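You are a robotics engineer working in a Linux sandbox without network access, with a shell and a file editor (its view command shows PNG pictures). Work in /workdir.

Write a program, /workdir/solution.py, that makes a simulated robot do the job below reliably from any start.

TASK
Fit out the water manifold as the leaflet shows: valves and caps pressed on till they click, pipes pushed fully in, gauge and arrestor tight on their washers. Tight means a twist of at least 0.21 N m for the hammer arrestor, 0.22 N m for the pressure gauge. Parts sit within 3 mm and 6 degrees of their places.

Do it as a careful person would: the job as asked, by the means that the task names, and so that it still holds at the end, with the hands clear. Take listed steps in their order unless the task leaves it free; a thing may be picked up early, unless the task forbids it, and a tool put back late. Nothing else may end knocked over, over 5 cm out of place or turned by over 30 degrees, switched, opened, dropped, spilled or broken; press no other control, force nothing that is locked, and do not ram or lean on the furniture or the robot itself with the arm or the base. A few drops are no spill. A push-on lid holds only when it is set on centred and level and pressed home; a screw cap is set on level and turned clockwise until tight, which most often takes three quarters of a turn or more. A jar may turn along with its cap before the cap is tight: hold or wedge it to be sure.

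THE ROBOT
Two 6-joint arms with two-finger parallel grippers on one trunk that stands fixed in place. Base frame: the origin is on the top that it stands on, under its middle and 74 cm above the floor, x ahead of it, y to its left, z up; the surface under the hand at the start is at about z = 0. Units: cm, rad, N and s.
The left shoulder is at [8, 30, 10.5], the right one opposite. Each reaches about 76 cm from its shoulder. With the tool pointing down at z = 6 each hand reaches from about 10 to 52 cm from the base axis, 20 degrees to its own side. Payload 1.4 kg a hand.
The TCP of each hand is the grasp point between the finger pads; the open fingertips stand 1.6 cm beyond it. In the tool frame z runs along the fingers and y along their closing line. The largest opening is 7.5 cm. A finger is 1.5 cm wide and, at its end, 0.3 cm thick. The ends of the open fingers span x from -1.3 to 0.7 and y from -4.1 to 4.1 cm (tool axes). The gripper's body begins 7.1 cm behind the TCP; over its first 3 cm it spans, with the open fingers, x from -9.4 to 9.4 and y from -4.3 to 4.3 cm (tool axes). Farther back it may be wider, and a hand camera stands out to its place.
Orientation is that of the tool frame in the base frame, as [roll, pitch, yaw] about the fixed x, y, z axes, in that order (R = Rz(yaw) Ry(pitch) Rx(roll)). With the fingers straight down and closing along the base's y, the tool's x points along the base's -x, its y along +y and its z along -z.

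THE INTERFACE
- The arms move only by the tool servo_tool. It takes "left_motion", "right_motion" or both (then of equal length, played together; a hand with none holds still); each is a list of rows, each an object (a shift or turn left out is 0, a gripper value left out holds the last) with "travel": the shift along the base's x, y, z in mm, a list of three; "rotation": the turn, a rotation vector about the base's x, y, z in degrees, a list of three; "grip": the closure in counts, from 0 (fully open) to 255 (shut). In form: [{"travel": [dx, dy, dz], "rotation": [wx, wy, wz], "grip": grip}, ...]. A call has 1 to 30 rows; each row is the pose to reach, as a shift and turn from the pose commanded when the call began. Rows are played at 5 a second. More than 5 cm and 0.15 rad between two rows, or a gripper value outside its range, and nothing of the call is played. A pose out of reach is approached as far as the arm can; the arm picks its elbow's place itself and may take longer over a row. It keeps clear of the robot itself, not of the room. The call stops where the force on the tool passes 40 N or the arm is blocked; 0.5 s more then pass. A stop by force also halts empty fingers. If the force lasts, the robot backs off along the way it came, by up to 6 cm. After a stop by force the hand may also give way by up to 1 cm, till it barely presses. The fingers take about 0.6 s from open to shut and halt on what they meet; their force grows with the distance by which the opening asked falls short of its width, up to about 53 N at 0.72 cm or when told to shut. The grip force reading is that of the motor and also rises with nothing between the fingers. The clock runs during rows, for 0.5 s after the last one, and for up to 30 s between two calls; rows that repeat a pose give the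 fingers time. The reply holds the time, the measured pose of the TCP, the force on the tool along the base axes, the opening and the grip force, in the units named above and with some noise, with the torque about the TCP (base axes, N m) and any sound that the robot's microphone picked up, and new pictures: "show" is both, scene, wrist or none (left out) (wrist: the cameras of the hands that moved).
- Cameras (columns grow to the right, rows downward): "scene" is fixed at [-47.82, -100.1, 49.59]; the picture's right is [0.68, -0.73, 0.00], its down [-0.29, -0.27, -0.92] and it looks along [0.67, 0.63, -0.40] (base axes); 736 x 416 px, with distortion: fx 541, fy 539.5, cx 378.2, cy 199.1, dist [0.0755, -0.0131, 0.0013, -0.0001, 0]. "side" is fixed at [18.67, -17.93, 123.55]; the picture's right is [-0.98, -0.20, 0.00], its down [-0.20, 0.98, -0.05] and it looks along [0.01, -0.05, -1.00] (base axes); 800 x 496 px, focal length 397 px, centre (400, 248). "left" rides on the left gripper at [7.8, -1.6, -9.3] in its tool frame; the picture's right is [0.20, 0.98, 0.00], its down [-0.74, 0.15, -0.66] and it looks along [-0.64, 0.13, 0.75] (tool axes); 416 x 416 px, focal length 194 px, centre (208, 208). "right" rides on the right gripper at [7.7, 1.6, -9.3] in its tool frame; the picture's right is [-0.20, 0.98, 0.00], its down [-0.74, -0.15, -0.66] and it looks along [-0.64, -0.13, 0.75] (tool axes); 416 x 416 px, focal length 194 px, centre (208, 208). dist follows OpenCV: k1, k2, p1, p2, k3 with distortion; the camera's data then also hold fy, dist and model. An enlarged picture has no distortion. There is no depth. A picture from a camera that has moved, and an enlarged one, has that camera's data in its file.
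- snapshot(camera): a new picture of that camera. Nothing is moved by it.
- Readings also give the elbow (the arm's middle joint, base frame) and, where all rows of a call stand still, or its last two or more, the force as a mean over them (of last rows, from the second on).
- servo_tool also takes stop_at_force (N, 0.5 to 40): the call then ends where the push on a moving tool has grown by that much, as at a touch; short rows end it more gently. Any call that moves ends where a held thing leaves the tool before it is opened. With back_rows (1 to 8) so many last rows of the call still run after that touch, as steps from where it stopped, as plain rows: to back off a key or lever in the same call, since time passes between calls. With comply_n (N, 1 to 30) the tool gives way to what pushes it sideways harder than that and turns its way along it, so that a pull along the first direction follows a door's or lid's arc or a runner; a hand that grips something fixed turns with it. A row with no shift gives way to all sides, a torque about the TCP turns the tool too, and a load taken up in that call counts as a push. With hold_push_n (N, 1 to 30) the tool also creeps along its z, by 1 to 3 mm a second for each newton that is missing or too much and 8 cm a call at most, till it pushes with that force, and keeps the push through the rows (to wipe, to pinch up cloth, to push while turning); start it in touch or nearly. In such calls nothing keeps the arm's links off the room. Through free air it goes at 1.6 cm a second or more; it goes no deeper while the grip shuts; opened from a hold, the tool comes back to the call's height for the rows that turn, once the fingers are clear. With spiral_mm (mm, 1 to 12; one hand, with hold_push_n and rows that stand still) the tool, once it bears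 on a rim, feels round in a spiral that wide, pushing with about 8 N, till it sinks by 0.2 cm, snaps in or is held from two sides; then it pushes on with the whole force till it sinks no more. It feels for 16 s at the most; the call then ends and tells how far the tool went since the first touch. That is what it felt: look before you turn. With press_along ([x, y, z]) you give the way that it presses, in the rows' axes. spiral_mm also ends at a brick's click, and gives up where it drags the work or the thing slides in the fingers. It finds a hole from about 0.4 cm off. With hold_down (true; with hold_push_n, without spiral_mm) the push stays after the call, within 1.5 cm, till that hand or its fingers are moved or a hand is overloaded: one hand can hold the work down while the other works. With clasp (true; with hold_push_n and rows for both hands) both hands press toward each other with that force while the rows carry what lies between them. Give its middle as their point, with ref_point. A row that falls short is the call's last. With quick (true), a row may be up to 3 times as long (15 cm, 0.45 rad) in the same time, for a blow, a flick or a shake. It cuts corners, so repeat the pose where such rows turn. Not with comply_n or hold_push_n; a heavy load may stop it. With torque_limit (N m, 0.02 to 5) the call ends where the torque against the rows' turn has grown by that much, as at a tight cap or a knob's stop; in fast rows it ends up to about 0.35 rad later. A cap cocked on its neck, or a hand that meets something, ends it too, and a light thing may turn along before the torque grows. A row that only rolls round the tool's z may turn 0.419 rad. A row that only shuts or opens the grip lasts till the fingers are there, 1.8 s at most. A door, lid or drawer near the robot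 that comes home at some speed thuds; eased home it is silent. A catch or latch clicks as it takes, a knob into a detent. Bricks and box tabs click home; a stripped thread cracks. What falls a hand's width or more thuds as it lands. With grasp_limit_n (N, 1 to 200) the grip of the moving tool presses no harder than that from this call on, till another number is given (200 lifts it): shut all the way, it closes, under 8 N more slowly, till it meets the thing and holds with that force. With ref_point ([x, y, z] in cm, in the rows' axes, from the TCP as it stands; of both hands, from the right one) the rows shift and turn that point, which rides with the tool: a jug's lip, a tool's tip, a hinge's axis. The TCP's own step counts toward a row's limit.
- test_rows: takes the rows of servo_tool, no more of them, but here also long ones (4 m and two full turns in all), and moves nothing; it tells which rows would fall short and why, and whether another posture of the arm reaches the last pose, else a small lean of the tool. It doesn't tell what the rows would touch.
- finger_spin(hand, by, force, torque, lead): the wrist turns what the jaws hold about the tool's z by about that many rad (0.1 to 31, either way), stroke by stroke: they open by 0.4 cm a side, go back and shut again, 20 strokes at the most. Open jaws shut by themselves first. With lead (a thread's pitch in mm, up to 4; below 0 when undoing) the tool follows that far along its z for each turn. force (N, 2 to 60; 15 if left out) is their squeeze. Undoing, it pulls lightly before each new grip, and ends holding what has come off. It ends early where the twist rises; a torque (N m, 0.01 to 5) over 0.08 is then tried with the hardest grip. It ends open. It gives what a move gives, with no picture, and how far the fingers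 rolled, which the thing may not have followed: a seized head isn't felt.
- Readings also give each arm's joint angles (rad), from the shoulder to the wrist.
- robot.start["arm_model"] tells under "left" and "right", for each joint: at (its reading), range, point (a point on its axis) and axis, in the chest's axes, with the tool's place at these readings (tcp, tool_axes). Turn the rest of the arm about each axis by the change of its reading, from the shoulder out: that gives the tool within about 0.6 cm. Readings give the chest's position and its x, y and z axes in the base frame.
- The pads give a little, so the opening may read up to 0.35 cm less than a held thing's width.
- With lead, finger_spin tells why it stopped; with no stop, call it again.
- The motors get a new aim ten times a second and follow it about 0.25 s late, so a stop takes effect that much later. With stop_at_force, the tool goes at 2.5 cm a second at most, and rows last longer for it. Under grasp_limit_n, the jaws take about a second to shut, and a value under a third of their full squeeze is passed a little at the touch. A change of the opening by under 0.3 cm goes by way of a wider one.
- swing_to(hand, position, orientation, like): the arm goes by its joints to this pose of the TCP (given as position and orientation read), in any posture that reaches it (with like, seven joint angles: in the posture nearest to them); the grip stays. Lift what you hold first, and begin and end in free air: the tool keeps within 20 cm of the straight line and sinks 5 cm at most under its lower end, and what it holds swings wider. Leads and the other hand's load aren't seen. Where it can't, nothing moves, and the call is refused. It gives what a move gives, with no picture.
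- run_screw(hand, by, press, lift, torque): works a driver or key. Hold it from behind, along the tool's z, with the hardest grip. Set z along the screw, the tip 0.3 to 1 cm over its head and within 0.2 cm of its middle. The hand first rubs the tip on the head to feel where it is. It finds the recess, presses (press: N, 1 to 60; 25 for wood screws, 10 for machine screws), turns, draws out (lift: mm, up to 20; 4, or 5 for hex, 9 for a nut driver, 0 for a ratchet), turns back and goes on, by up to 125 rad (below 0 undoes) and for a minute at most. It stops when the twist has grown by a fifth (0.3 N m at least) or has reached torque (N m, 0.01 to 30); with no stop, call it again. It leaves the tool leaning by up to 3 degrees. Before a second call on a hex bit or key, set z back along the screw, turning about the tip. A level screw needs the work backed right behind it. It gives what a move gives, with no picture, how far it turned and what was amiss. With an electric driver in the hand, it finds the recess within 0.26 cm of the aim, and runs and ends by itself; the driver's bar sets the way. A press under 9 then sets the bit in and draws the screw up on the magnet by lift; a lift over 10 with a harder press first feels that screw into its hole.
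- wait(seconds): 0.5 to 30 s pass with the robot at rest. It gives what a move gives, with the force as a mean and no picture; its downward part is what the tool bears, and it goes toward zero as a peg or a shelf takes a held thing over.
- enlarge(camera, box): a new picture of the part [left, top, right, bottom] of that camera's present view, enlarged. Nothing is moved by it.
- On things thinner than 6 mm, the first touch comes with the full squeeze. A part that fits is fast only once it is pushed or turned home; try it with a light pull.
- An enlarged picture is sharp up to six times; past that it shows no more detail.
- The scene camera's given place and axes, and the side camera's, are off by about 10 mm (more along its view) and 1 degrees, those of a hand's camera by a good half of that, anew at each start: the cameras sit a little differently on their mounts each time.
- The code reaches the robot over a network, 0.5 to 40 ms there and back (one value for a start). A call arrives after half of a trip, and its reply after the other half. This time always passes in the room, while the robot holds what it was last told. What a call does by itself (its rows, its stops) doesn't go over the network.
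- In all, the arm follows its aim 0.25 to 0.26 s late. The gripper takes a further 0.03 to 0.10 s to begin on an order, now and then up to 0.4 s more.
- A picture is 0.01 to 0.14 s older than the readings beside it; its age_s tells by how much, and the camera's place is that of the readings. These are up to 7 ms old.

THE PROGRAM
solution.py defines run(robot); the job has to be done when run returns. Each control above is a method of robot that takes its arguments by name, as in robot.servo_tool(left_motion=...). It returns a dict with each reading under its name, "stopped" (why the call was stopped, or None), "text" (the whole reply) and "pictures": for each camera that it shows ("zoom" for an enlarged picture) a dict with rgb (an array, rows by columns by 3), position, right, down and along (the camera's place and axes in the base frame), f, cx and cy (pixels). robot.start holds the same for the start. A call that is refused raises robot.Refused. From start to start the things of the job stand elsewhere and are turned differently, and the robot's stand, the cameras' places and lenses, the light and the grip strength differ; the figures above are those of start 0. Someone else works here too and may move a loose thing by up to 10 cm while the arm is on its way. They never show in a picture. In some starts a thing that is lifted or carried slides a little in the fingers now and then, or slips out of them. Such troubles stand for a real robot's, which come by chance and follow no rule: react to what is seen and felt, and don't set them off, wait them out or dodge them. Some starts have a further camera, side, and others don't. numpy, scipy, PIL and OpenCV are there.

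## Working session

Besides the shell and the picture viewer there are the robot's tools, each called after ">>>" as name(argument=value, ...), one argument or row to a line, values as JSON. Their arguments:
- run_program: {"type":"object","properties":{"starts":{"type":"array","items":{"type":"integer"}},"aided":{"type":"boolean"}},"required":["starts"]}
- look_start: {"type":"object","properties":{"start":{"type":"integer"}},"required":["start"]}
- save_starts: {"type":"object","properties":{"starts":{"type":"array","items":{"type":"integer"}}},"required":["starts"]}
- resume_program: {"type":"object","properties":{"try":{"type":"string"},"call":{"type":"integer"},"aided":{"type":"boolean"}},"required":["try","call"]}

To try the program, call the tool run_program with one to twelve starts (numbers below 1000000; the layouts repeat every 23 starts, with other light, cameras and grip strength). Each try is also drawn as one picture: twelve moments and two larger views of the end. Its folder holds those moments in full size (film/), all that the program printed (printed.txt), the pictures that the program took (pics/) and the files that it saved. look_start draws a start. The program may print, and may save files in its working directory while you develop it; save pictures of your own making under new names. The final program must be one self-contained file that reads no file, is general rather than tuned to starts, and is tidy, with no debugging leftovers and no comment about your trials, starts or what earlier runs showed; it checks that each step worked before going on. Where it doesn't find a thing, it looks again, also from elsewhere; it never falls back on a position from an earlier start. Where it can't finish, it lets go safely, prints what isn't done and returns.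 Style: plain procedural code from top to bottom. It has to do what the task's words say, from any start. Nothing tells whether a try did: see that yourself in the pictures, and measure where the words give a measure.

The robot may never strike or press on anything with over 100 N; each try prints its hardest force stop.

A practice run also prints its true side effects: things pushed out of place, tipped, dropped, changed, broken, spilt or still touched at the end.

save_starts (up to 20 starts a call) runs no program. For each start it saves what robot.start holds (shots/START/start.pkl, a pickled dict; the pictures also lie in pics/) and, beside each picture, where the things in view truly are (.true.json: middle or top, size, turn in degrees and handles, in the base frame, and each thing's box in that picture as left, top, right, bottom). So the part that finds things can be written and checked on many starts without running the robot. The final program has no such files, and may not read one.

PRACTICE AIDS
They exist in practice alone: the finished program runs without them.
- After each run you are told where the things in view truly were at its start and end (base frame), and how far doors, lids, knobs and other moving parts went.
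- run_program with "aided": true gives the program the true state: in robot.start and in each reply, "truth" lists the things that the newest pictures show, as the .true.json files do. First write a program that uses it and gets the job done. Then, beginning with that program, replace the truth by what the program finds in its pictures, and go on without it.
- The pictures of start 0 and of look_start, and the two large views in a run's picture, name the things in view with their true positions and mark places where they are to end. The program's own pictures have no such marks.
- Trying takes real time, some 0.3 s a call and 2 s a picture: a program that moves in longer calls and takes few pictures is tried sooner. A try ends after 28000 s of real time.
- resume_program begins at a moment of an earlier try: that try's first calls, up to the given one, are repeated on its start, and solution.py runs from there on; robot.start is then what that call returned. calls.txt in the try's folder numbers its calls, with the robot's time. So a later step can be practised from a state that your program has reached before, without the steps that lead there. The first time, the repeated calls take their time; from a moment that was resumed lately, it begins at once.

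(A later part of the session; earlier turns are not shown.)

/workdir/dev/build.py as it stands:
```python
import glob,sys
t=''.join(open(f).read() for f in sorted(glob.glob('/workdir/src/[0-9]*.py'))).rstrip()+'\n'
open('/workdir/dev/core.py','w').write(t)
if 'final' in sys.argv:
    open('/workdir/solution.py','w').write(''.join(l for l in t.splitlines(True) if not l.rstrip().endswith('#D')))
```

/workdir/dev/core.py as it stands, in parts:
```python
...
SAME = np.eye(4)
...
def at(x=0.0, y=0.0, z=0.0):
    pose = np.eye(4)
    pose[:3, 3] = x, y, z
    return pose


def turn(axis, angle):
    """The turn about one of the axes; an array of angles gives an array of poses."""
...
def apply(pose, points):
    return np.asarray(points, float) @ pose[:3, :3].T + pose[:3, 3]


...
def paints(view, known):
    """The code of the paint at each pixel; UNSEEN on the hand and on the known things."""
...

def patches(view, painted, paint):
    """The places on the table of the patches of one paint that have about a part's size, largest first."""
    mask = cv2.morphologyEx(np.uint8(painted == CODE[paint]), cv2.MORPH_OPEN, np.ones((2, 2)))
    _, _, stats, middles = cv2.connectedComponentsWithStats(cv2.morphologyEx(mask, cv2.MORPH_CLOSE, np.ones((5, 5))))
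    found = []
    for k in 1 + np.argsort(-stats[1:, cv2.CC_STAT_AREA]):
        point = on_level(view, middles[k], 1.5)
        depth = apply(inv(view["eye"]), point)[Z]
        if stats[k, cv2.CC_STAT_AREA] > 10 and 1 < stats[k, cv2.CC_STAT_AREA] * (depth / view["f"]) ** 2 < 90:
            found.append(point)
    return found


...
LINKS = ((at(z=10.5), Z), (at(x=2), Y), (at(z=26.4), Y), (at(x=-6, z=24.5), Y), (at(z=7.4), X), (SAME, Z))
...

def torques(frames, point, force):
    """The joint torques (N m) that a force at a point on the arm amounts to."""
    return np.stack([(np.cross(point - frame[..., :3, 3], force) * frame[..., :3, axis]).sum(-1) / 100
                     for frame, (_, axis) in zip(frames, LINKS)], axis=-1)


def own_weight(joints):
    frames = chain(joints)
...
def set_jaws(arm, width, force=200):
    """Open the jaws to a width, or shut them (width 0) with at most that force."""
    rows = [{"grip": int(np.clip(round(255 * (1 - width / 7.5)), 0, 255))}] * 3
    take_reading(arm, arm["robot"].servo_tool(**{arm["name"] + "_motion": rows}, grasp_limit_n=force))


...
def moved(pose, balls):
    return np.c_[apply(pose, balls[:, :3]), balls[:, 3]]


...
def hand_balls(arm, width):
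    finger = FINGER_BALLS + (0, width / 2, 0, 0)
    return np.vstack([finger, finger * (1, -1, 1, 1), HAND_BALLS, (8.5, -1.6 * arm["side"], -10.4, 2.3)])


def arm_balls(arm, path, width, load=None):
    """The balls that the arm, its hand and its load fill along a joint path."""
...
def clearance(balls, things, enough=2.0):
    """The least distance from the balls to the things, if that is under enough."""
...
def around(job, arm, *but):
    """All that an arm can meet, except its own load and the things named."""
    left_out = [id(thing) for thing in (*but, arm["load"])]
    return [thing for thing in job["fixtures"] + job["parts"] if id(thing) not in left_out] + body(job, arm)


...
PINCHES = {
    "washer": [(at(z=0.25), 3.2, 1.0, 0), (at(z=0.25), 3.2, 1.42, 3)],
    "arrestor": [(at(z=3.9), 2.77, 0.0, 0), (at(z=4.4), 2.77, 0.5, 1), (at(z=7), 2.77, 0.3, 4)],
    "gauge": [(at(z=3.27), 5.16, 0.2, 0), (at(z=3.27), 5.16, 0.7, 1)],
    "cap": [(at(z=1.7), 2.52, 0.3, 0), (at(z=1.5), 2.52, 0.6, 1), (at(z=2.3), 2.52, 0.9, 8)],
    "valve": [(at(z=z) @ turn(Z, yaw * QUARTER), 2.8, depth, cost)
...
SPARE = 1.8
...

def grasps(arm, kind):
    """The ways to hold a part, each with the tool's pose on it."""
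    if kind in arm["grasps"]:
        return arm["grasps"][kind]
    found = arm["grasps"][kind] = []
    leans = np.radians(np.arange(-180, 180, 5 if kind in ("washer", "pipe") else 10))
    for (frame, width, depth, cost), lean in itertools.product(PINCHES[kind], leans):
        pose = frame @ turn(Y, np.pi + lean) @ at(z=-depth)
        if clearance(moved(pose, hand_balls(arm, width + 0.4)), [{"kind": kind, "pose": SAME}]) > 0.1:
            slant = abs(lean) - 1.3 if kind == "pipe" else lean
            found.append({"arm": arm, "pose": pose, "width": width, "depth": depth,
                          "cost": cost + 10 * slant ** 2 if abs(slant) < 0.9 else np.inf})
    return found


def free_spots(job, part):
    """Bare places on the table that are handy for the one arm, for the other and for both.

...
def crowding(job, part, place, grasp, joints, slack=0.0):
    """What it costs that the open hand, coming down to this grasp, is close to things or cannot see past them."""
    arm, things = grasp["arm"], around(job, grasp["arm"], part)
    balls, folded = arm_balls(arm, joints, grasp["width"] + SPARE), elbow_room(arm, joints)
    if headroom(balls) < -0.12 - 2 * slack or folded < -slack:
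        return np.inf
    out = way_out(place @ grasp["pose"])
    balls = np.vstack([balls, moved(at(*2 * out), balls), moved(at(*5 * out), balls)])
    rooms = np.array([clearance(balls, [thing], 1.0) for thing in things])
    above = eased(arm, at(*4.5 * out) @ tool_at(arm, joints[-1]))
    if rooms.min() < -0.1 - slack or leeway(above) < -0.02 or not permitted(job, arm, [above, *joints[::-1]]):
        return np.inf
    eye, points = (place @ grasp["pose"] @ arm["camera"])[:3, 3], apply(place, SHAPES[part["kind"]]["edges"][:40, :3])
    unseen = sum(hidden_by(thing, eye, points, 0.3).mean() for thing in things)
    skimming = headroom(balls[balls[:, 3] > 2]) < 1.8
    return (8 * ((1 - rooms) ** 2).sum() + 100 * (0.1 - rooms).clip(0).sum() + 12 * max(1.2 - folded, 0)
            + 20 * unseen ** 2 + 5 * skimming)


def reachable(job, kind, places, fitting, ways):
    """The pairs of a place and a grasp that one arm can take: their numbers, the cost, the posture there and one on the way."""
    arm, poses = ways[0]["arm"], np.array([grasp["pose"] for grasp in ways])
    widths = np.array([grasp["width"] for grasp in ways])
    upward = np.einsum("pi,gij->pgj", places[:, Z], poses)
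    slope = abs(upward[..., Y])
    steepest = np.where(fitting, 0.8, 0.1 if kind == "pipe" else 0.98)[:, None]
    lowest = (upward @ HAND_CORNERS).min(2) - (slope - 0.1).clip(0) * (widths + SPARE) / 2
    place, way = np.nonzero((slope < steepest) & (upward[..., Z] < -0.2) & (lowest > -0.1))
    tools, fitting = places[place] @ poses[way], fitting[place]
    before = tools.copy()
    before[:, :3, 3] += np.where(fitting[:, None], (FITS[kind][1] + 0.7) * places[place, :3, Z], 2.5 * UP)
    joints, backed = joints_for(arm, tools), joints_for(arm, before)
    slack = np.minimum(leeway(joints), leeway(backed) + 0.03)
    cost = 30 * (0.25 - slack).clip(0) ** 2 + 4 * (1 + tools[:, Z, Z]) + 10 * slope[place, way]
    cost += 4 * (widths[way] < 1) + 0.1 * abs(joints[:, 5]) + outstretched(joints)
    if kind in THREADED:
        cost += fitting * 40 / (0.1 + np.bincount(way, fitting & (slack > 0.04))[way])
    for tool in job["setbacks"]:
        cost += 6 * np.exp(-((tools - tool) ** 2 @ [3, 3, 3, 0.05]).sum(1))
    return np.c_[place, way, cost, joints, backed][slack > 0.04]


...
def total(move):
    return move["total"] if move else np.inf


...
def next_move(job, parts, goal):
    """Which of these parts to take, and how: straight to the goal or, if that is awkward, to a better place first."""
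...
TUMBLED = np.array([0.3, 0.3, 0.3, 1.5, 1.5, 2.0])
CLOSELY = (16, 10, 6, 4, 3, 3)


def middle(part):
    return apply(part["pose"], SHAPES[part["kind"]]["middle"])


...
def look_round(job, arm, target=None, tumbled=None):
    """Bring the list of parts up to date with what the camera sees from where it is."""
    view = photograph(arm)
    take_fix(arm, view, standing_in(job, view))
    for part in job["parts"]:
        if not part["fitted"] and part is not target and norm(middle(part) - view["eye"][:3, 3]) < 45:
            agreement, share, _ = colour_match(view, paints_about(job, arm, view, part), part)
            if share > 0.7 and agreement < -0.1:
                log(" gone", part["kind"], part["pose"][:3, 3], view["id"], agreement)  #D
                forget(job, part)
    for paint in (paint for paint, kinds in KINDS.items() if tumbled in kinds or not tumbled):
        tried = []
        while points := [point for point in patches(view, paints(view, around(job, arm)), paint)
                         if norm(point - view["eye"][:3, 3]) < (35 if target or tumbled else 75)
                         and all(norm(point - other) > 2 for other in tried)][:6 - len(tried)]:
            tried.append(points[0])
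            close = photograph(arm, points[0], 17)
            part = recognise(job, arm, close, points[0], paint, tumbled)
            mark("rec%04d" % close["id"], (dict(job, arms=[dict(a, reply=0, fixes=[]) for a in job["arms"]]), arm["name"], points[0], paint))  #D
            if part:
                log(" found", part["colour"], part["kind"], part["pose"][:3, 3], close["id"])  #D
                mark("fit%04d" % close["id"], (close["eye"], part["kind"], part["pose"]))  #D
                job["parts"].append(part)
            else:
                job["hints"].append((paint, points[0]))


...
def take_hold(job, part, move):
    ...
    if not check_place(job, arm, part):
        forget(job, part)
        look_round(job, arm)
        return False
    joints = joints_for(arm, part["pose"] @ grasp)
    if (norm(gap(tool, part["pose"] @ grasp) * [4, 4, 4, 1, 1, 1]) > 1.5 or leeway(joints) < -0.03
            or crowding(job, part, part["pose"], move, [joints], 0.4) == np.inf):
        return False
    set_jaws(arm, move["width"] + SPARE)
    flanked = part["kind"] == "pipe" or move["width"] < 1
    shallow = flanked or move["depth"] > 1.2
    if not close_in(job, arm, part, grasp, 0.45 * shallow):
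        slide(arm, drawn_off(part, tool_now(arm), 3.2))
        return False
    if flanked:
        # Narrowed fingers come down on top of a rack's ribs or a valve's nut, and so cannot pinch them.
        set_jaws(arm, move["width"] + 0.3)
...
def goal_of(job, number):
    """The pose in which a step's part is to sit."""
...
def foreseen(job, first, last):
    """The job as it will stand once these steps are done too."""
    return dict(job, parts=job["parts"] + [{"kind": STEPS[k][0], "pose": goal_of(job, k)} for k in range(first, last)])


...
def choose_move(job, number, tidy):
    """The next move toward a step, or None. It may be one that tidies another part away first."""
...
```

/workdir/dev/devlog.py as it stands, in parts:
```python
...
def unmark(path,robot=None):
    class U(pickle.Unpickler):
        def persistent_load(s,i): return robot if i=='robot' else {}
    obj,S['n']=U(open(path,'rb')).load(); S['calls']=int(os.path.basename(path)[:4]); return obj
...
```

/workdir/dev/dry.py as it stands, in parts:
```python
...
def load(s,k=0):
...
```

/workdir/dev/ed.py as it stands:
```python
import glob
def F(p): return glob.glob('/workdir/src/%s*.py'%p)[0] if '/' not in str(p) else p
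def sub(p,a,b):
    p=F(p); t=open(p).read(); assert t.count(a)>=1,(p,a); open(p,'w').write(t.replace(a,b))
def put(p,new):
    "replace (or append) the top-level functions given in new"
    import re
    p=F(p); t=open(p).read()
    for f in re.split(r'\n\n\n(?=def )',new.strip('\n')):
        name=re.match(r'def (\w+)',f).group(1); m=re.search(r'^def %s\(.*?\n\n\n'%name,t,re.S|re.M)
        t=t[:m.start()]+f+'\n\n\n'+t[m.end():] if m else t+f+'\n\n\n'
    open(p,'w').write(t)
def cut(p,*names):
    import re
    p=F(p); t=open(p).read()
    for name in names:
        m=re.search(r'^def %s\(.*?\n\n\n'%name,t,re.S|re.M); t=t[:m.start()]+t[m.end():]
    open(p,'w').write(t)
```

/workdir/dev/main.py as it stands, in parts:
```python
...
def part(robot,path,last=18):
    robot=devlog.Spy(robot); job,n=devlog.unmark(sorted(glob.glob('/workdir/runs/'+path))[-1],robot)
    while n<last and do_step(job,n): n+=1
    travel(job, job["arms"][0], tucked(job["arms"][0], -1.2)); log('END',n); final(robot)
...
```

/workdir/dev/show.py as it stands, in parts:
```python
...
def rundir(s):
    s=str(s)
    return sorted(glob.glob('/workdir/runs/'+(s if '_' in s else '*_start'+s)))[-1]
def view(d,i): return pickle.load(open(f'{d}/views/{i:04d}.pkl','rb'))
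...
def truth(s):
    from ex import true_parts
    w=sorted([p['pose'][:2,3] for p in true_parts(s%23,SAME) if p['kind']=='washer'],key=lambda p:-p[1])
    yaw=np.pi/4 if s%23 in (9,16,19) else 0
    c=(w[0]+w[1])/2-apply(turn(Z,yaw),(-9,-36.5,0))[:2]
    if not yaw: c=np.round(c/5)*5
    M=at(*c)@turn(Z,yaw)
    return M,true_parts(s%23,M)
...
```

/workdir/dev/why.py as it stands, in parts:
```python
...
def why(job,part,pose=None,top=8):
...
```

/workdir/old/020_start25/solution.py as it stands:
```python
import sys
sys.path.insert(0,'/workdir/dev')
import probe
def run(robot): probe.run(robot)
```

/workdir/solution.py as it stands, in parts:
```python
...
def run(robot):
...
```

```bash
cd /workdir; sort -V v/d1.txt v/d2.txt | tail -8; cat > /tmp/t.py <<'EOF'
import sys; sys.path.insert(0,'/workdir/dev')
from why import *
import cProfile,pstats
job=load('L3'); part=min(job['parts'],key=lambda p:norm(middle(p)[:2]-(-7.1,6.7))); print(part['pose']); why(job,part,top=5)
print([total(next_move(foreseen(job,0,k),[part],goal_of(job,17))) for k in (0,4,5,7,8,10)])
cProfile.run('choose_move(job,0,True)','/tmp/p'); pstats.Stats('/tmp/p').sort_stats('cumtime').print_stats(18)
EOF
python /tmp/t.py | cut -c1-170
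```

```text
L15 0:r9(27s) 1:r9(11s) 4:r3(20s) 5:r7 6:r5(9s) 7:r4 8:r9r 9:r12r 10:r5(14s) 11:r6 12:r6 13:l11r(10s) 14:r4 15:r4 16:r8 17:l8r
L16 0:r15(29s) 1:r23(16s) 4:r6(10s) 5:r23r 6:r5(9s) 7:r7r 8:r29r 9:r42r 10:r4(12s) 11:r4 12:r11 13:r12r(9s) 14:r8 15:r11 16:r4 17:NONE
L17 0:r9(15s) 1:r9(11s) 4:r2 5:r3 6:r3 7:r0 8:r1 9:r7r 10:r4 11:r5 12:r6 13:r4 14:r2 15:r8 16:r3 17:r3
L18 0:r9(16s) 1:r9 4:r3 5:r10 6:r5 7:r2 8:r7 9:NONE 10:r5(16s) 11:r10r(10s) 12:r6 13:r4 14:r2 15:r11 16:r9 17:r8r
L19 0:r15(29s) 1:r23(9s) 4:r2 5:r4 6:r5 7:r13 8:r10r 9:r39lr 10:[H9]r 11:r4 12:r4 13:r11 14:r2 15:r3 16:r5 17:r10
L20 0:r15(23s) 1:r9(12s) 4:l3 5:r2 6:r3 7:r1 8:r7r 9:r7r 10:l4 11:l4 12:l4 13:l7 14:l2 15:l2 16:l3 17:l14l
L21 0:r9(17s) 1:r10(10s) 4:r2 5:r9 6:[H10]r 7:r0 8:r1 9:r3 10:r4 11:r7 12:r4 13:r5 14:r2 15:r2 16:r2 17:r2
L22 0:r9(16s) 1:r9(10s) 4:r2 5:r25r 6:r4 7:r1 8:r2 9:r7r 10:r4 11:r5 12:r6 13:r10 14:r6 15:r9 16:r2 17:r7
[[-0.92  0.39  0.   -7.1 ]
 [-0.39 -0.92  0.    6.7 ]
 [ 0.    0.    1.    0.  ]
 [ 0.    0.    0.    1.  ]]
right 1.6 0.8 [(-0.1, 'elbow'), (-0.03, 'manifold'), (0.15, 'floor')] [ 0.38 -0.28  2.47  0.76 -0.   -0.02]
right 1.6 0.8 [(-0.26, 'manifold'), (0.25, 'floor'), (1.98, 'elbow')] [ 0.38 -0.09  2.33  0.88  0.   -0.02]
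right 1.6 0.9 [(-0.57, 'manifold'), (0.25, 'floor'), (1.11, 'elbow')] [ 0.38 -0.23  2.43  0.75 -0.   -0.02]
right 1.6 0.9 [(-0.77, 'manifold'), (0.35, 'floor'), (2.0, 'elbow')] [ 0.38 -0.04  2.29  0.89  0.   -0.02]
right 4.0 0.8 [(-0.78, 'manifold'), (0.04, 'floor'), (1.02, 'limit')] [ 0.12 -0.18  2.42  1.05 -0.5  -1.9 ]
[inf, inf, inf, inf, inf, inf]
Wed Dec 23 11:37:39 2026    /tmp/p

         41954280 function calls in 29.724 seconds

   Ordered by: cumulative time
   List reduced from 191 to 18 due to restriction <18>

   ncalls  tottime  percall  cumtime  percall filename:lineno(function)
        1    0.000    0.000   29.724   29.724 {built-in method builtins.exec}
        1    0.000    0.000   29.724   29.724 <string>:1(<module>)
        1    0.000    0.000   29.724   29.724 /workdir/dev/core.py:1861(choose_move)
       10    0.085    0.009   28.197    2.820 /workdir/dev/core.py:1076(plan)
     1383    0.099    0.000   27.569    0.020 /workdir/dev/core.py:1028(crowding)
        7    0.000    0.000   27.412    3.916 /workdir/dev/core.py:1135(next_move)
    11316    0.063    0.000   16.937    0.001 {built-in method builtins.sum}
    10252    0.016    0.000   14.383    0.001 /workdir/dev/core.py:429(own_weight)
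    61512    0.319    0.000   13.656    0.000 /workdir/dev/core.py:431(<genexpr>)
     8847    0.017    0.000   13.179    0.001 /workdir/dev/core.py:451(tool_at)
    51260    1.428    0.000   13.122    0.000 /workdir/dev/core.py:423(torques)
     2494    0.066    0.000    8.399    0.003 /workdir/dev/core.py:799(arm_balls)
    39227    1.840    0.000    8.165    0.000 /workdir/dev/core.py:811(clearance)
     4988    0.040    0.000    7.995    0.002 /workdir/dev/core.py:467(true_joints)
     1064    0.009    0.000    6.531    0.006 /workdir/dev/core.py:849(permitted)
        1    0.000    0.000    6.177    6.177 /workdir/dev/core.py:1835(clearing_move)
```

```bash
cd /workdir; cat > /tmp/e5.py <<'EOF'
import sys; sys.path.insert(0,'/workdir/dev')
from ed import *
put(40,'''
def torques(frames, point, force):
    """The joint torques (N m) that a force at a point on the arm amounts to."""
    moments = np.cross(np.eye(3), force) / 100
    return np.stack([((point - frame[..., :3, 3]) @ moments * frame[..., :3, axis]).sum(-1)
                     for frame, (_, axis) in zip(frames, LINKS)], axis=-1)
''')
EOF
python /tmp/e5.py; python dev/build.py; cat > /tmp/t.py <<'EOF'
import sys; sys.path.insert(0,'/workdir/dev')
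from why import *
for L,kind,n in (('L16','handle',17),('L18','valve',9)):
    job=load(L)
    for part in job['parts']:
        if part['kind']==kind:
            t=[total(next_move(foreseen(job,0,k),[part],goal_of(job,n))) for k in (0,n)]; print(L,middle(part),apply(inv(job['arms'][0]['stand']),middle(part)),part['pose'][:2,0],np.array(t))
            if t[1]>99: why(foreseen(job,0,n*(t[0]<99)),part,top=5)
EOF
python /tmp/t.py
```

```text
L16 [22.4  27.78  0.9 ] [32.7 44.4  0.9] [ 0.24 -0.97] [ 6.9  13.32]
L16 [18.86 43.76  0.9 ] [18.9 53.2  0.9] [0.37 0.93] [ 6.9  13.25]
L16 [15.82 21.91  0.9 ] [32.2 35.6  0.9] [-1.    0.05] [1.86 7.27]
L16 [28.69 23.75  0.9 ] [40.  46.   0.9] [-0.6  0.8] [inf inf]
left 1.6 0.8 [(-0.18, 'leaflet'), (0.01, 'floor'), (2.0, 'elbow')] [-0.38  0.24  2.1   0.1  -0.16 -0.19]
left 1.6 0.9 [(-0.5, 'floor'), (-0.23, 'leaflet'), (1.59, 'handle')] [-0.39  0.22  2.25 -0.2  -0.2  -0.16]
left 1.6 0.8 [(-0.57, 'floor'), (0.66, 'leaflet'), (1.82, 'handle')] [-0.4   0.18  2.3  -0.21 -0.2  -0.17]
left 1.6 0.8 [(-0.77, 'leaflet'), (0.03, 'floor'), (2.0, 'elbow')] [-0.36  0.34  1.88  0.38 -0.11 -0.19]
left 1.6 0.9 [(-0.86, 'leaflet'), (0.09, 'floor'), (2.0, 'elbow')] [-0.37  0.28  2.05  0.11 -0.15 -0.18]
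L18 [ -7.9  -17.6    3.38] [ 16.1  -17.6    3.38] [-0.74 -0.67] [1.08 6.59]
L18 [-29.9  -21.     3.38] [ -5.9  -21.     3.38] [0.6 0.8] [2.09 2.42]
L18 [ 33.2  -20.4    3.38] [ 57.2  -20.4    3.38] [-0.28 -0.96] [inf inf]
right 2.4 0.6 [(-0.99, 'leaflet'), (-0.01, 'floor'), (2.0, 'elbow')] [-0.43  0.65  1.63 -0.22 -0.26  0.15]
right 0.8 0.95 [(-1.01, 'leaflet'), (2.0, 'elbow'), (2.62, 'limit')] [-0.52  0.97  0.82  0.59 -0.84 -0.69]
right 0.8 0.95 [(-1.12, 'leaflet'), (0.24, 'floor'), (2.0, 'elbow')] [-0.55  0.89  1.13  0.17 -0.97 -0.55]
right 2.4 0.6 [(-1.14, 'leaflet'), (-0.49, 'floor'), (2.0, 'elbow')] [-0.36  0.63  1.65 -0.21 -0.07 -0.04]
right 0.8 0.95 [(-1.19, 'leaflet'), (2.0, 'elbow'), (2.66, 'floor')] [-0.36  0.67  1.44 -0.05 -0.07 -0.04]
L18 [ 7.4  -8.1   3.38] [31.4  -8.1   3.38] [-0.92  0.39] [2.12 2.74]
```

```bash
cd /workdir; cat > /tmp/t.py <<'EOF'
import sys; sys.path.insert(0,'/workdir/dev')
from why import *
P=np.array([p['pose'][:2,3] for s in range(23) for p in show.truth(s)[1]]); print(P.min(0),P.max(0),norm(P,axis=1).max())
for d in sorted(glob.glob('runs/025*')):
    job=devlog.unmark(sorted(glob.glob(d+'/marks/*_job.pkl'))[0])[0]; print(d[-2:],job['fixtures'][1]['pose'][:2,3],job['fixtures'][2]['pose'][0,3].round(),len(job['parts']),[(p['kind'],middle(p)[:2].round()) for p in job['parts'] if p['kind'] in THREADED or abs(middle(p)[0])>32 or abs(middle(p)[1])>55])
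EOF
python /tmp/t.py; python - <<'EOF'
import cv2,numpy as np,glob
ims=[cv2.resize(cv2.imread(glob.glob(f'/workdir/shots/{s}/pics/*side.png')[0]),None,fx=.65,fy=.65) for s in (3,16,18,20,21,22)]
cv2.imwrite('/workdir/v/a.png',np.vstack([np.hstack(ims[:3]),np.hstack(ims[3:])]))
EOF
```

```text
[-30.86 -54.9 ] [34.35 57.5 ] 57.69176717695515
23 [23.44 -0.46] 38.0 18 [('handle', array([ 4., 56.])), ('arrestor', array([24., 26.])), ('gauge', array([-9., 14.]))]
26 [27.12  4.76] 42.0 18 [('gauge', array([ 13., -27.])), ('arrestor', array([-17.,  20.]))]
28 [24.76 -3.49] 40.0 18 [('arrestor', array([10., 30.])), ('gauge', array([11., -1.]))]
32 [22.96 -3.55] 40.0 17 [('gauge', array([14., 24.])), ('arrestor', array([-7., 24.]))]
37 [23.93  6.38] 39.0 18 [('arrestor', array([ 7., 54.])), ('gauge', array([17., -3.]))]
38 [25.31 -0.95] 40.0 18 [('gauge', array([16.,  5.])), ('arrestor', array([ 9., 13.]))]
39 [22.4  -5.98] 42.0 18 [('gauge', array([8., 7.])), ('arrestor', array([-14.,   3.]))]
41 [24.38 10.41] 39.0 17 [('handle', array([-6., 55.])), ('arrestor', array([19.,  7.])), ('gauge', array([-15.,   0.]))]
42 [26.45  4.7 ] 41.0 18 [('gauge', array([-25.,   2.])), ('arrestor', array([-24.,  34.]))]
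43 [27.61 -7.16] 43.0 18 [('arrestor', array([-14.,   4.])), ('gauge', array([23., 15.]))]
44 [24.33 -1.75] 39.0 17 [('gauge', array([10.,  9.])), ('arrestor', array([13., -0.]))]
45 [24.05  6.61] 39.0 17 [('arrestor', array([13.,  9.])), ('gauge', array([-7.,  5.]))]
```

View /workdir/v/a.png

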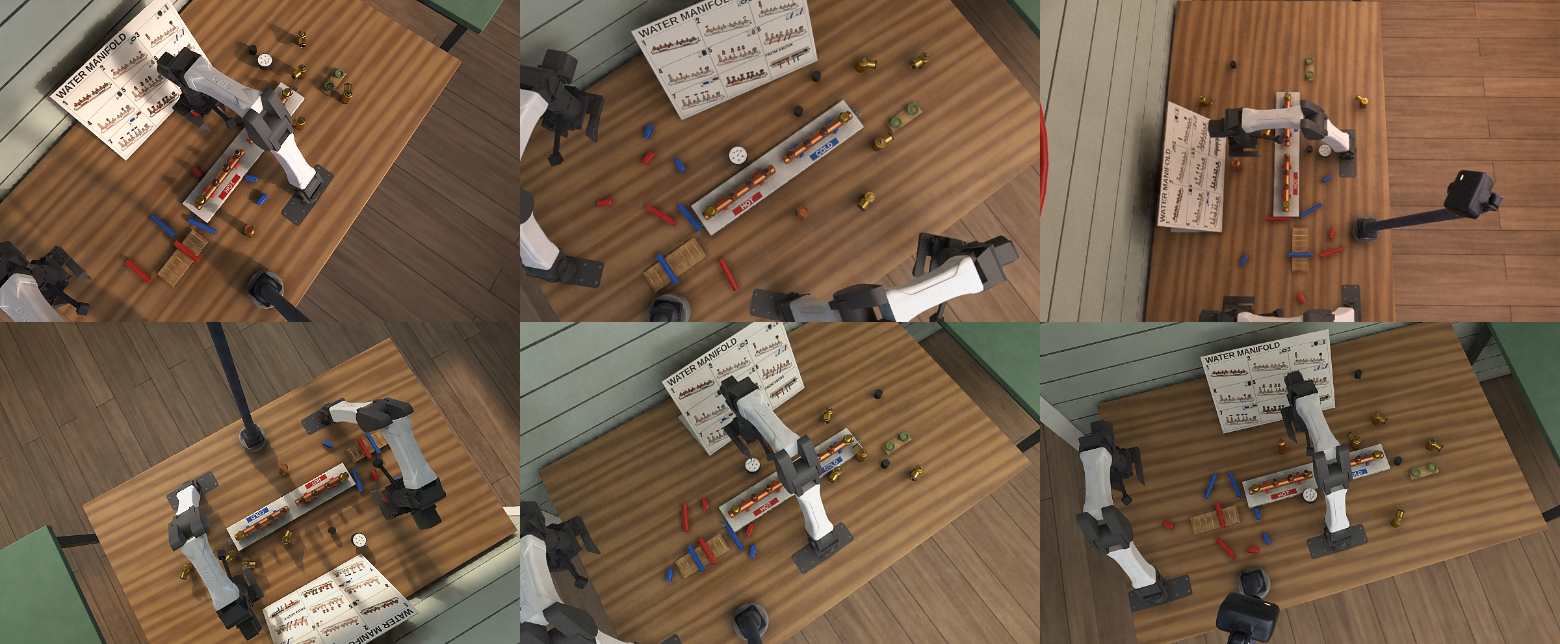

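```bash
cd /workdir; cat > /tmp/e6.py <<'EOF'
import sys; sys.path.insert(0,'/workdir/dev')
from ed import *
sub(35,'''        if stats[k, cv2.CC_STAT_AREA] > 10 and 1 < stats[k, cv2.CC_STAT_AREA] * (depth / view["f"]) ** 2 < 90:
''','''        area = stats[k, cv2.CC_STAT_AREA]
        if area > 10 and 1 < area * (depth / view["f"]) ** 2 < 90 and (abs(point[:2]) < bounds).all():
''')
sub(35,'def patches(view, painted, paint):','def patches(view, painted, paint, bounds=np.inf):')
sub(68,'paints(view, around(job, arm)), paint)\n','paints(view, around(job, arm)), paint, WORKPLACE)\n')
sub(68,'CLOSELY = (16, 10, 6, 4, 3, 3)\n','CLOSELY = (16, 10, 6, 4, 3, 3)\n# How far across and along the manifold parts are sought.\nWORKPLACE = (46, 78)\n')
put(65,'''
def grasps(arm, kind):
    """The ways to hold a part, each with the tool's pose on it and the opening with which the fingers come."""
    if kind in arm["grasps"]:
        return arm["grasps"][kind]
    found = arm["grasps"][kind] = []
    leans = np.radians(np.arange(-180, 180, 5 if kind in ("washer", "pipe", "handle") else 10))
    for (frame, width, depth, cost), lean in itertools.product(PINCHES[kind], leans):
        pose = frame @ turn(Y, np.pi + lean) @ at(z=-depth)
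        if clearance(moved(pose, hand_balls(arm, width + 0.4)), [{"kind": kind, "pose": SAME}]) > 0.1:
            slant = abs(lean) - 1.3 if kind == "pipe" else lean
            found.append({"arm": arm, "pose": pose, "width": width, "depth": depth, "spare": SPARE,
                          "cost": cost + 10 * slant ** 2 if abs(slant) < 0.9 else np.inf})
            if kind == "handle":
                found.append(dict(found[-1], spare=3.4, cost=np.inf))
    return found
''')
sub(65,'arm_balls(arm, joints, grasp["width"] + SPARE)','arm_balls(arm, joints, grasp["width"] + grasp["spare"])')
sub(65,'''    widths = np.array([grasp["width"] for grasp in ways])
''','''    widths, spares = np.array([(grasp["width"], grasp["spare"]) for grasp in ways]).T
''')
sub(65,'(widths + SPARE) / 2','(widths + spares) / 2')
sub(65,'cost += 4 * (widths[way] < 1) +','cost += 4 * (widths[way] < 1) + spares[way] - SPARE +')
sub(78,'set_jaws(arm, move["width"] + SPARE)','set_jaws(arm, move["width"] + move["spare"])')
sub('/workdir/dev/why.py',"+SPARE","+g['spare']")
EOF
python /tmp/e6.py; python dev/build.py; time python dev/dry.py 4:18 L3 025_start26
```

```text
L3 4:r2(10s) 5:r5 6:[H44]r 7:r0 8:r4 9:r7r 10:[H8]r(11s) 11:l12 12:r7 13:r9 14:r3 15:r9r 16:r2 17:r2
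025_start26 4:r2(9s) 5:r4 6:[H46]r 7:r0 8:r4 9:r7r 10:[H8]r(14s) 11:l12 12:r6 13:r8 14:r2 15:r4 16:r2 17:r1
real	1m25.797s
user	1m25.401s
sys	0m0.332s
```

>>> run_program(
  starts=[27,30,34,40],
)

```text
start 27: the program ran to its end; ended at 596 s after 747 calls; force stops 0; side effects: none; picture: runs/029_start27/film.png
truly, at the start (base frame, cm): red tee handle middle [33.3, 23.2, 0.9], turned 168.0 degrees; red pipe middle [11.7, 10.8, 0.8], turned -84.0 degrees; red tee handle middle [40.2, -24.4, 0.9], turned 71.0 degrees; red pipe middle [12.9, 5.0, 0.8], turned -82.0 degrees; blue tee handle middle [16.0, -13.3, 0.9], turned -77.0 degrees; blue pipe middle [34.4, 10.9, 0.8], turned -109.0 degrees; blue tee handle middle [6.0, -14.5, 0.9], turned 95.0 degrees; blue pipe middle [19.3, -5.1, 0.8], turned -102.0 degrees; fiber washer middle [21.0, -63.4, 1.8], turned -90.0 degrees; fiber washer middle [21.0, -69.6, 1.8], turned -90.0 degrees; stop valve middle [54.9, -61.3, 3.4], turned -147.0 degrees; stop valve middle [3.1, -62.7, 3.4], turned 136.0 degrees; stop valve middle [23.4, -42.2, 3.4], turned 48.0 degrees; stop valve middle [38.3, -77.7, 3.4], turned 42.0 degrees; blanking cap middle [18.7, -24.9, 1.4], turned -82.0 degrees; blanking cap middle [0.5, -47.8, 1.4], turned -81.0 degrees
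truly, at the end (base frame, cm): red tee handle middle [32.9, 22.9, 0.9], turned 169.0 degrees; red pipe middle [11.7, 10.8, 0.8], turned -84.0 degrees; red tee handle middle [40.5, -22.3, 0.8], turned 155.0 degrees; red pipe middle [12.9, 5.0, 0.8], turned -82.0 degrees; blue tee handle middle [17.1, -14.6, 0.9], turned 124.0 degrees; blue pipe middle [34.4, 10.9, 0.8], turned -109.0 degrees; blue tee handle middle [1.2, -22.3, 0.9], turned 93.0 degrees; blue pipe middle [19.3, -5.1, 0.8], turned -102.0 degrees; fiber washer middle [21.0, -63.4, 1.8], turned -90.0 degrees; fiber washer middle [21.0, -69.6, 1.8], turned -90.0 degrees; stop valve middle [54.9, -61.3, 3.4], turned -147.0 degrees; stop valve middle [0.1, -60.7, 1.3], turned 167.0 degrees; stop valve middle [12.0, -47.3, 1.3], turned -96.0 degrees; stop valve middle [38.3, -77.7, 3.4], turned 42.0 degrees; blanking cap middle [18.9, -20.3, 1.3], turned -84.0 degrees; blanking cap middle [0.5, -47.8, 1.4], turned -81.0 degrees

start 30: the program ran to its end; ended at 625 s after 591 calls; force stops 0; side effects: none; picture: runs/029_start30/film.png
truly, at the start (base frame, cm): red tee handle middle [44.8, 12.5, 0.9], turned 125.0 degrees; red pipe middle [12.7, 11.0, 0.8], turned -94.0 degrees; red tee handle middle [11.4, 16.6, 0.9], turned 64.0 degrees; red pipe middle [12.4, -7.5, 0.8], turned -56.0 degrees; blue tee handle middle [41.5, 21.4, 0.9], turned -24.0 degrees; blue pipe middle [24.5, 9.5, 1.8], turned -90.0 degrees; blue tee handle middle [47.3, 6.1, 0.9], turned -172.0 degrees; blue pipe middle [14.1, 1.6, 0.8], turned -66.0 degrees; fiber washer middle [20.9, -63.7, 1.8], turned -95.0 degrees; fiber washer middle [20.9, -69.7, 1.8], turned -87.0 degrees; stop valve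 middle [49.3, -73.9, 3.4], turned 104.0 degrees; stop valve middle [43.6, -44.9, 3.4], turned 83.0 degrees; stop valve middle [37.1, -70.9, 3.4], turned -116.0 degrees; stop valve middle [32.8, -56.5, 3.4], turned 174.0 degrees; blanking cap middle [20.5, -17.2, 1.4], turned -164.0 degrees; blanking cap middle [39.5, -49.9, 1.4], turned 150.0 degrees
truly, at the end (base frame, cm): red tee handle middle [59.6, 17.1, 0.9], turned -52.0 degrees; red pipe middle [12.7, 11.0, 0.8], turned -94.0 degrees; red tee handle middle [11.4, 16.6, 0.9], turned 64.0 degrees; red pipe middle [12.4, -7.5, 0.8], turned -56.0 degrees; blue tee handle middle [42.0, 23.3, 0.8], turned -9.0 degrees; blue pipe middle [24.5, 9.5, 1.8], turned -90.0 degrees; blue tee handle middle [45.6, 7.4, 0.8], turned -83.0 degrees; blue pipe middle [14.1, 1.6, 0.8], turned -66.0 degrees; fiber washer middle [20.9, -63.7, 1.8], turned -95.0 degrees; fiber washer middle [20.9, -69.7, 1.8], turned -87.0 degrees; stop valve middle [49.3, -73.9, 3.4], turned 104.0 degrees; stop valve middle [43.6, -44.9, 3.4], turned 83.0 degrees; stop valve middle [44.1, -78.7, 1.3], turned -12.0 degrees; stop valve middle [30.8, -66.0, 1.3], turned 53.0 degrees; blanking cap middle [11.7, -12.8, 1.3], turned 31.0 degrees; blanking cap middle [37.5, -53.6, 1.3], turned 152.0 degrees

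start 34: the program ran to its end; ended at 566 s after 498 calls; force stops 0; side effects: wm valve1 on the floor; picture: runs/029_start34/film.png
truly, at the start (base frame, cm): red tee handle middle [53.6, -3.7, 0.9], turned 133.0 degrees; red pipe middle [12.4, 7.8, 0.8], turned -108.0 degrees; red tee handle middle [34.9, 6.8, 0.9], turned -18.0 degrees; red pipe middle [24.5, 5.5, 1.8], turned -90.0 degrees; blue tee handle middle [39.2, -6.5, 0.9], turned -82.0 degrees; blue pipe middle [34.7, 11.6, 0.8], turned -89.0 degrees; blue tee handle middle [47.6, 2.8, 0.9], turned 60.0 degrees; blue pipe middle [16.7, -8.8, 0.8], turned -78.0 degrees; fiber washer middle [21.0, -63.4, 1.8], turned -90.0 degrees; fiber washer middle [21.0, -69.6, 1.8], turned -90.0 degrees; stop valve middle [35.6, -26.4, 3.4], turned -36.0 degrees; stop valve middle [3.7, -54.2, 3.4], turned -74.0 degrees; stop valve middle [36.1, -39.5, 3.4], turned -148.0 degrees; stop valve middle [17.9, -81.7, 3.4], turned 20.0 degrees; blanking cap middle [31.2, -61.7, 1.4], turned 20.0 degrees; blanking cap middle [43.8, -30.2, 1.4], turned -41.0 degrees
truly, at the end (base frame, cm): red tee handle middle [52.4, -1.8, 0.9], turned 131.0 degrees; red pipe middle [12.4, 7.8, 0.8], turned -108.0 degrees; red tee handle middle [36.6, 6.0, 0.9], turned -17.0 degrees; red pipe middle [24.5, 5.5, 1.8], turned -90.0 degrees; blue tee handle middle [45.1, -7.0, 0.8], turned -84.0 degrees; blue pipe middle [34.7, 11.6, 0.8], turned -89.0 degrees; blue tee handle middle [47.6, 2.8, 0.9], turned 60.0 degrees; blue pipe middle [16.7, -8.8, 0.8], turned -78.0 degrees; fiber washer middle [21.0, -63.4, 1.8], turned -90.0 degrees; fiber washer middle [21.0, -69.6, 1.8], turned -90.0 degrees;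 stop valve middle [42.5, -18.5, 1.3], turned -149.0 degrees; stop valve middle [-115.5, -111.1, -72.7], turned -89.0 degrees; stop valve middle [36.1, -39.5, 3.4], turned -148.0 degrees; stop valve middle [17.9, -81.7, 3.4], turned 20.0 degrees; blanking cap middle [22.9, -58.8, 1.3], turned 54.0 degrees; blanking cap middle [43.8, -30.2, 1.4], turned -41.0 degrees

start 40: the program ran to its end; ended at 600 s after 560 calls; force stops 0; side effects: none; picture: runs/029_start40/film.png
truly, at the start (base frame, cm): red tee handle middle [40.8, -5.0, 0.9], turned 51.0 degrees; red pipe middle [10.8, 6.5, 0.8], turned -118.0 degrees; red tee handle middle [27.7, 19.0, 0.9], turned 10.0 degrees; red pipe middle [24.5, 5.5, 1.8], turned -90.0 degrees; blue tee handle middle [34.1, 9.6, 0.9], turned -26.0 degrees; blue pipe middle [25.4, 11.5, 1.8], turned -90.0 degrees; blue tee handle middle [47.9, -12.8, 0.9], turned -118.0 degrees; blue pipe middle [16.7, -4.7, 0.8], turned -83.0 degrees; fiber washer middle [21.0, -63.4, 1.8], turned -90.0 degrees; fiber washer middle [21.0, -69.6, 1.8], turned -90.0 degrees; stop valve middle [37.4, -35.9, 3.4], turned -118.0 degrees; stop valve middle [27.0, -61.3, 3.4], turned -26.0 degrees; stop valve middle [9.8, -50.7, 3.4], turned -166.0 degrees; stop valve middle [36.4, -57.7, 3.4], turned 124.0 degrees; blanking cap middle [16.4, -47.2, 1.4], turned -5.0 degrees; blanking cap middle [44.9, -57.2, 1.4], turned -128.0 degrees
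truly, at the end (base frame, cm): red tee handle middle [46.6, -9.1, 0.8], turned 163.0 degrees; red pipe middle [10.8, 6.5, 0.8], turned -118.0 degrees; red tee handle middle [27.5, 19.4, 0.9], turned 4.0 degrees; red pipe middle [24.5, 5.5, 1.8], turned -90.0 degrees; blue tee handle middle [38.2, 10.2, 0.8], turned -123.0 degrees; blue pipe middle [25.4, 11.5, 1.8], turned -90.0 degrees; blue tee handle middle [47.8, -12.5, 0.8], turned 173.0 degrees; blue pipe middle [16.7, -4.7, 0.8], turned -83.0 degrees; fiber washer middle [21.0, -63.4, 1.8], turned -90.0 degrees; fiber washer middle [21.0, -69.6, 1.8], turned -90.0 degrees; stop valve middle [42.4, -41.4, 1.3], turned -13.0 degrees; stop valve middle [27.0, -61.3, 3.4], turned -26.0 degrees; stop valve middle [-0.6, -65.9, 1.3], turned 172.0 degrees; stop valve middle [36.4, -57.7, 3.4], turned 124.0 degrees; blanking cap middle [16.0, -47.4, 1.4], turned -5.0 degrees; blanking cap middle [45.5, -55.3, 1.4], turned -128.0 degrees
```

```bash
cd /workdir; for s in 27 30 34 40; do echo == $s; dev/lg $s | grep -E "DROP|REFOUND|ERROR"| sed 's/array//g' | cut -d' ' -f2- | paste - - ; done
```

```text
== 27
341 224.8 DROP cap [-10.87 4.97 9.47]	364 237.7 REFOUND cap [129, 130, 131] [(([-11.26, 9.63, 1.44]), ([-1., 0., 0.]))]
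380 259.4 DROP handle [10.13 5.92 6.52]	390 276.4 REFOUND handle [139, 140, 141] [(([10.46, 7.78, 0.84]), ([-0., -0., 1.]))]
417 297.4 DROP gauge [-15.86 -14.53 13.05]	439 306.8 REFOUND gauge [155] [(([-11.09, -7.26, 2.34]), ([0., 0., -1.]))]
465 328.6 DROP handle [-13.93 16.39 12.24]	501 359.6 REFOUND handle [172, 173, 174] [(([-12.91, 15.48, 1.15]), ([0., 0., 1.]))]
520 389.2 DROP valve [-26.84 -32.86 6.95]	541 399.4 REFOUND valve [195] [(([-29.79, -30.72, 1.22]), ([-1., 0., -0.]))]
566 436.1 DROP handle [2.59 53.26 8.72]	592 472.3 REFOUND handle [210, 211, 212] [(([2.92, 52.95, 0.84]), ([-0., 0., 1.]))]
608 501.8 DROP arrestor [13.85 -6.65 13.05]	614 507.9 REFOUND arrestor [220] [(([12.62, -0.09, 1.46]), ([-1., 0., -0.]))]
640 532.6 DROP handle [-24.08 15.43 11.63]	712 562.0 REFOUND handle [237, 238, 239] [(([-24.15, 15.85, 1.15]), ([-0., 0., 1.]))]
738 589.5 DROP valve [-6.04 -12.39 12.26]	747 596.0 REFOUND valve [250] [(([-18.1 , -17.3 , 1.31]), ([1., 0., -0.]))]
== 30
214 178.9 DROP cap [9.01 -20.2 5.02]	225 195.9 REFOUND cap [87, 88, 89] [(([7.51, -23.5 , 1.36]), ([-1., -0., 0.]))]
256 225.6 DROP handle [15.15 42.84 10.32]	273 249.9 REFOUND handle [99, 100, 101] [(([29.56, 46.83, 0.56]), ([0., 0., 1.]))]
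293 276.6 DROP gauge [6.87 5.58 7.7]	299 282.7 REFOUND gauge [109] [(([13.66, 12.83, 2.27]), ([-0., 0., -1.]))]
330 305.2 DROP cap [-9.59 12.86 10.31]	391 336.8 REFOUND cap [121, 122, 123] [(([-18.27, 17.19, 1.49]), ([-1., 0., -0.]))]
412 365.9 DROP handle [17.53 35.75 6.16]	435 400.7 REFOUND handle [131, 132, 133] [(([15.26, 37.42, 0.95]), ([0., 0., 1.]))]
453 430.9 DROP valve [2.43 -26.06 10.25]	461 441.5 REFOUND valve [144] [(([0.84, -35.87, 1.23]), ([-1., 0., -0.]))]
505 479.9 DROP arrestor [9.5 22.96 8.31]	511 485.3 REFOUND arrestor [160] [(([9.61, 21.67, 4.48]), ([0., -0., 1.]))]
538 537.6 DROP handle [11.91 51.06 4.13]	566 568.7 REFOUND handle [173, 174, 175] [(([11.41, 53.17, 1.76]), ([0., 0., 1.]))]
584 615.7 DROP valve [6.99 -40.83 13.63]	591 625.1 REFOUND valve [184] [(([14.44, -48.87, 0.99]), ([1., 0., -0.]))]
== 34
208 178.1 DROP cap [1.08 -31.59 4.93]	221 195.0 REFOUND cap [99, 100, 101] [(([-7.07, -28.72, 1.25]), ([-1., -0., 0.]))]
243 231.0 DROP handle [4.81 36.69 7.97]	268 260.9 REFOUND handle [114, 115, 116] [(([6.26, 36.05, 0.9]), ([0., -0., 1.]))]
283 283.1 DROP gauge [7.53 16.19 8.77]	289 287.7 REFOUND gauge [124] [(([8.39, 16.76, 2.06]), ([-0., -0., 1.]))]
329 320.7 DROP handle [9.22 23.03 7.31]	342 337.0 REFOUND handle [141, 142, 143] [(([14.24, 23.18, 2.23]), ([-0., -0., 1.]))]
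360 362.1 DROP valve [-26.1 -23.83 15.09]	373 370.6 REFOUND valve [] []
402 408.3 DROP handle [23.09 25.9 9.24]	430 451.2 REFOUND handle [171, 172, 173] [(([22.37, 28.23, 0.95]), ([0., 0., 1.]))]
453 488.0 DROP arrestor [14.86 18.35 9.96]	460 496.7 REFOUND arrestor [182] [(([17.48, 12.06, 1.51]), ([-1., -0., -0.]))]
493 558.8 DROP valve [5.11 4.11 11.33]	498 565.5 REFOUND valve [196] [(([12.61, 11.63, 1.03]), ([-1., 0., -0.]))]
== 40
207 163.2 DROP cap [-13.9 -17.21 12.57]	229 179.9 REFOUND cap [111, 112, 113] [(([-14.06, -17.34, 1.46]), ([0., -0., 1.]))]
247 207.0 DROP handle [10.46 25.37 8.83]	267 227.7 REFOUND handle [125, 126, 127] [(([16.34, 21.05, 0.71]), ([0.03, -1. , 0.02]))]
282 249.7 DROP gauge [7.04 -15.99 7.36]	288 255.7 REFOUND gauge [135] [(([7.17, -17.49, 2.08]), ([-0., -0., 1.]))]
305 282.8 DROP cap [15.21 -26.71 4.35]	317 296.8 REFOUND cap [144, 145, 146] [(([15.49, -25.37, 1.23]), ([0., 0., 1.]))]
336 330.5 DROP handle [4.48 39.78 11.18]	369 360.8 REFOUND handle [160, 161, 162] [(([8.09, 40.17, 0.91]), ([0. , -1. , 0.02]))]
390 388.9 DROP valve [-20.34 -20.84 11.62]	405 397.3 REFOUND valve [183] [(([-30.53, -35.83, 1.68]), ([1., 0., 0.]))]
427 442.1 DROP handle [-2.59 49.52 5.96]	460 474.6 REFOUND handle [192, 193, 194] [(([-2.55, 49.33, 0.91]), ([-0., 0., 1.]))]
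487 516.4 DROP arrestor [15.36 42.48 8.69]	493 522.8 REFOUND arrestor [203] [(([13.66, 42.06, 4.39]), ([0., 0., 1.]))]
517 552.6 DROP handle [18.01 17.08 4.9]	537 572.0 REFOUND handle [215, 216, 217] [(([17.59, 17.4 , 1.13]), ([-0.12, -0.99, -0.]))]
552 594.4 DROP valve [7.56 -5.99 14.27]	560 600.5 REFOUND valve [227] [(([12.6 , -11.54, 0.85]), ([1., 0., -0.]))]
```

```bash
cd /workdir; cat > /tmp/t.py <<'EOF'
import sys; sys.path.insert(0,'/workdir/dev')
import show,re,cv2,numpy as np
for kind,name in (('cap','a'),('handle','b')):
    ims=[]
    for s in (27,30,34,40):
        d=show.rundir('029_start%d'%s)
        for m in re.finditer(r'REFOUND %s \[([\d, ]+)\]'%kind,open(d+'/log.txt').read()):
            for i in eval(m[1]):
                im=show.view(d,i)['rgb']; n=len(im); im=cv2.resize(im[n//6:-n//6,n//6:-n//6],(180,180),interpolation=cv2.INTER_AREA).copy(); cv2.putText(im,'%d/%d'%(s,i),(2,12),0,.4,(255,255,0)); ims.append(im)
    ims+=[ims[0]*0]*(-len(ims)%9)
    cv2.imwrite('/workdir/v/%s.png'%name,np.vstack([np.hstack(ims[k:k+9]) for k in range(0,len(ims),9)])[...,::-1])
EOF
python /tmp/t.py
```

```text
(no output)
```

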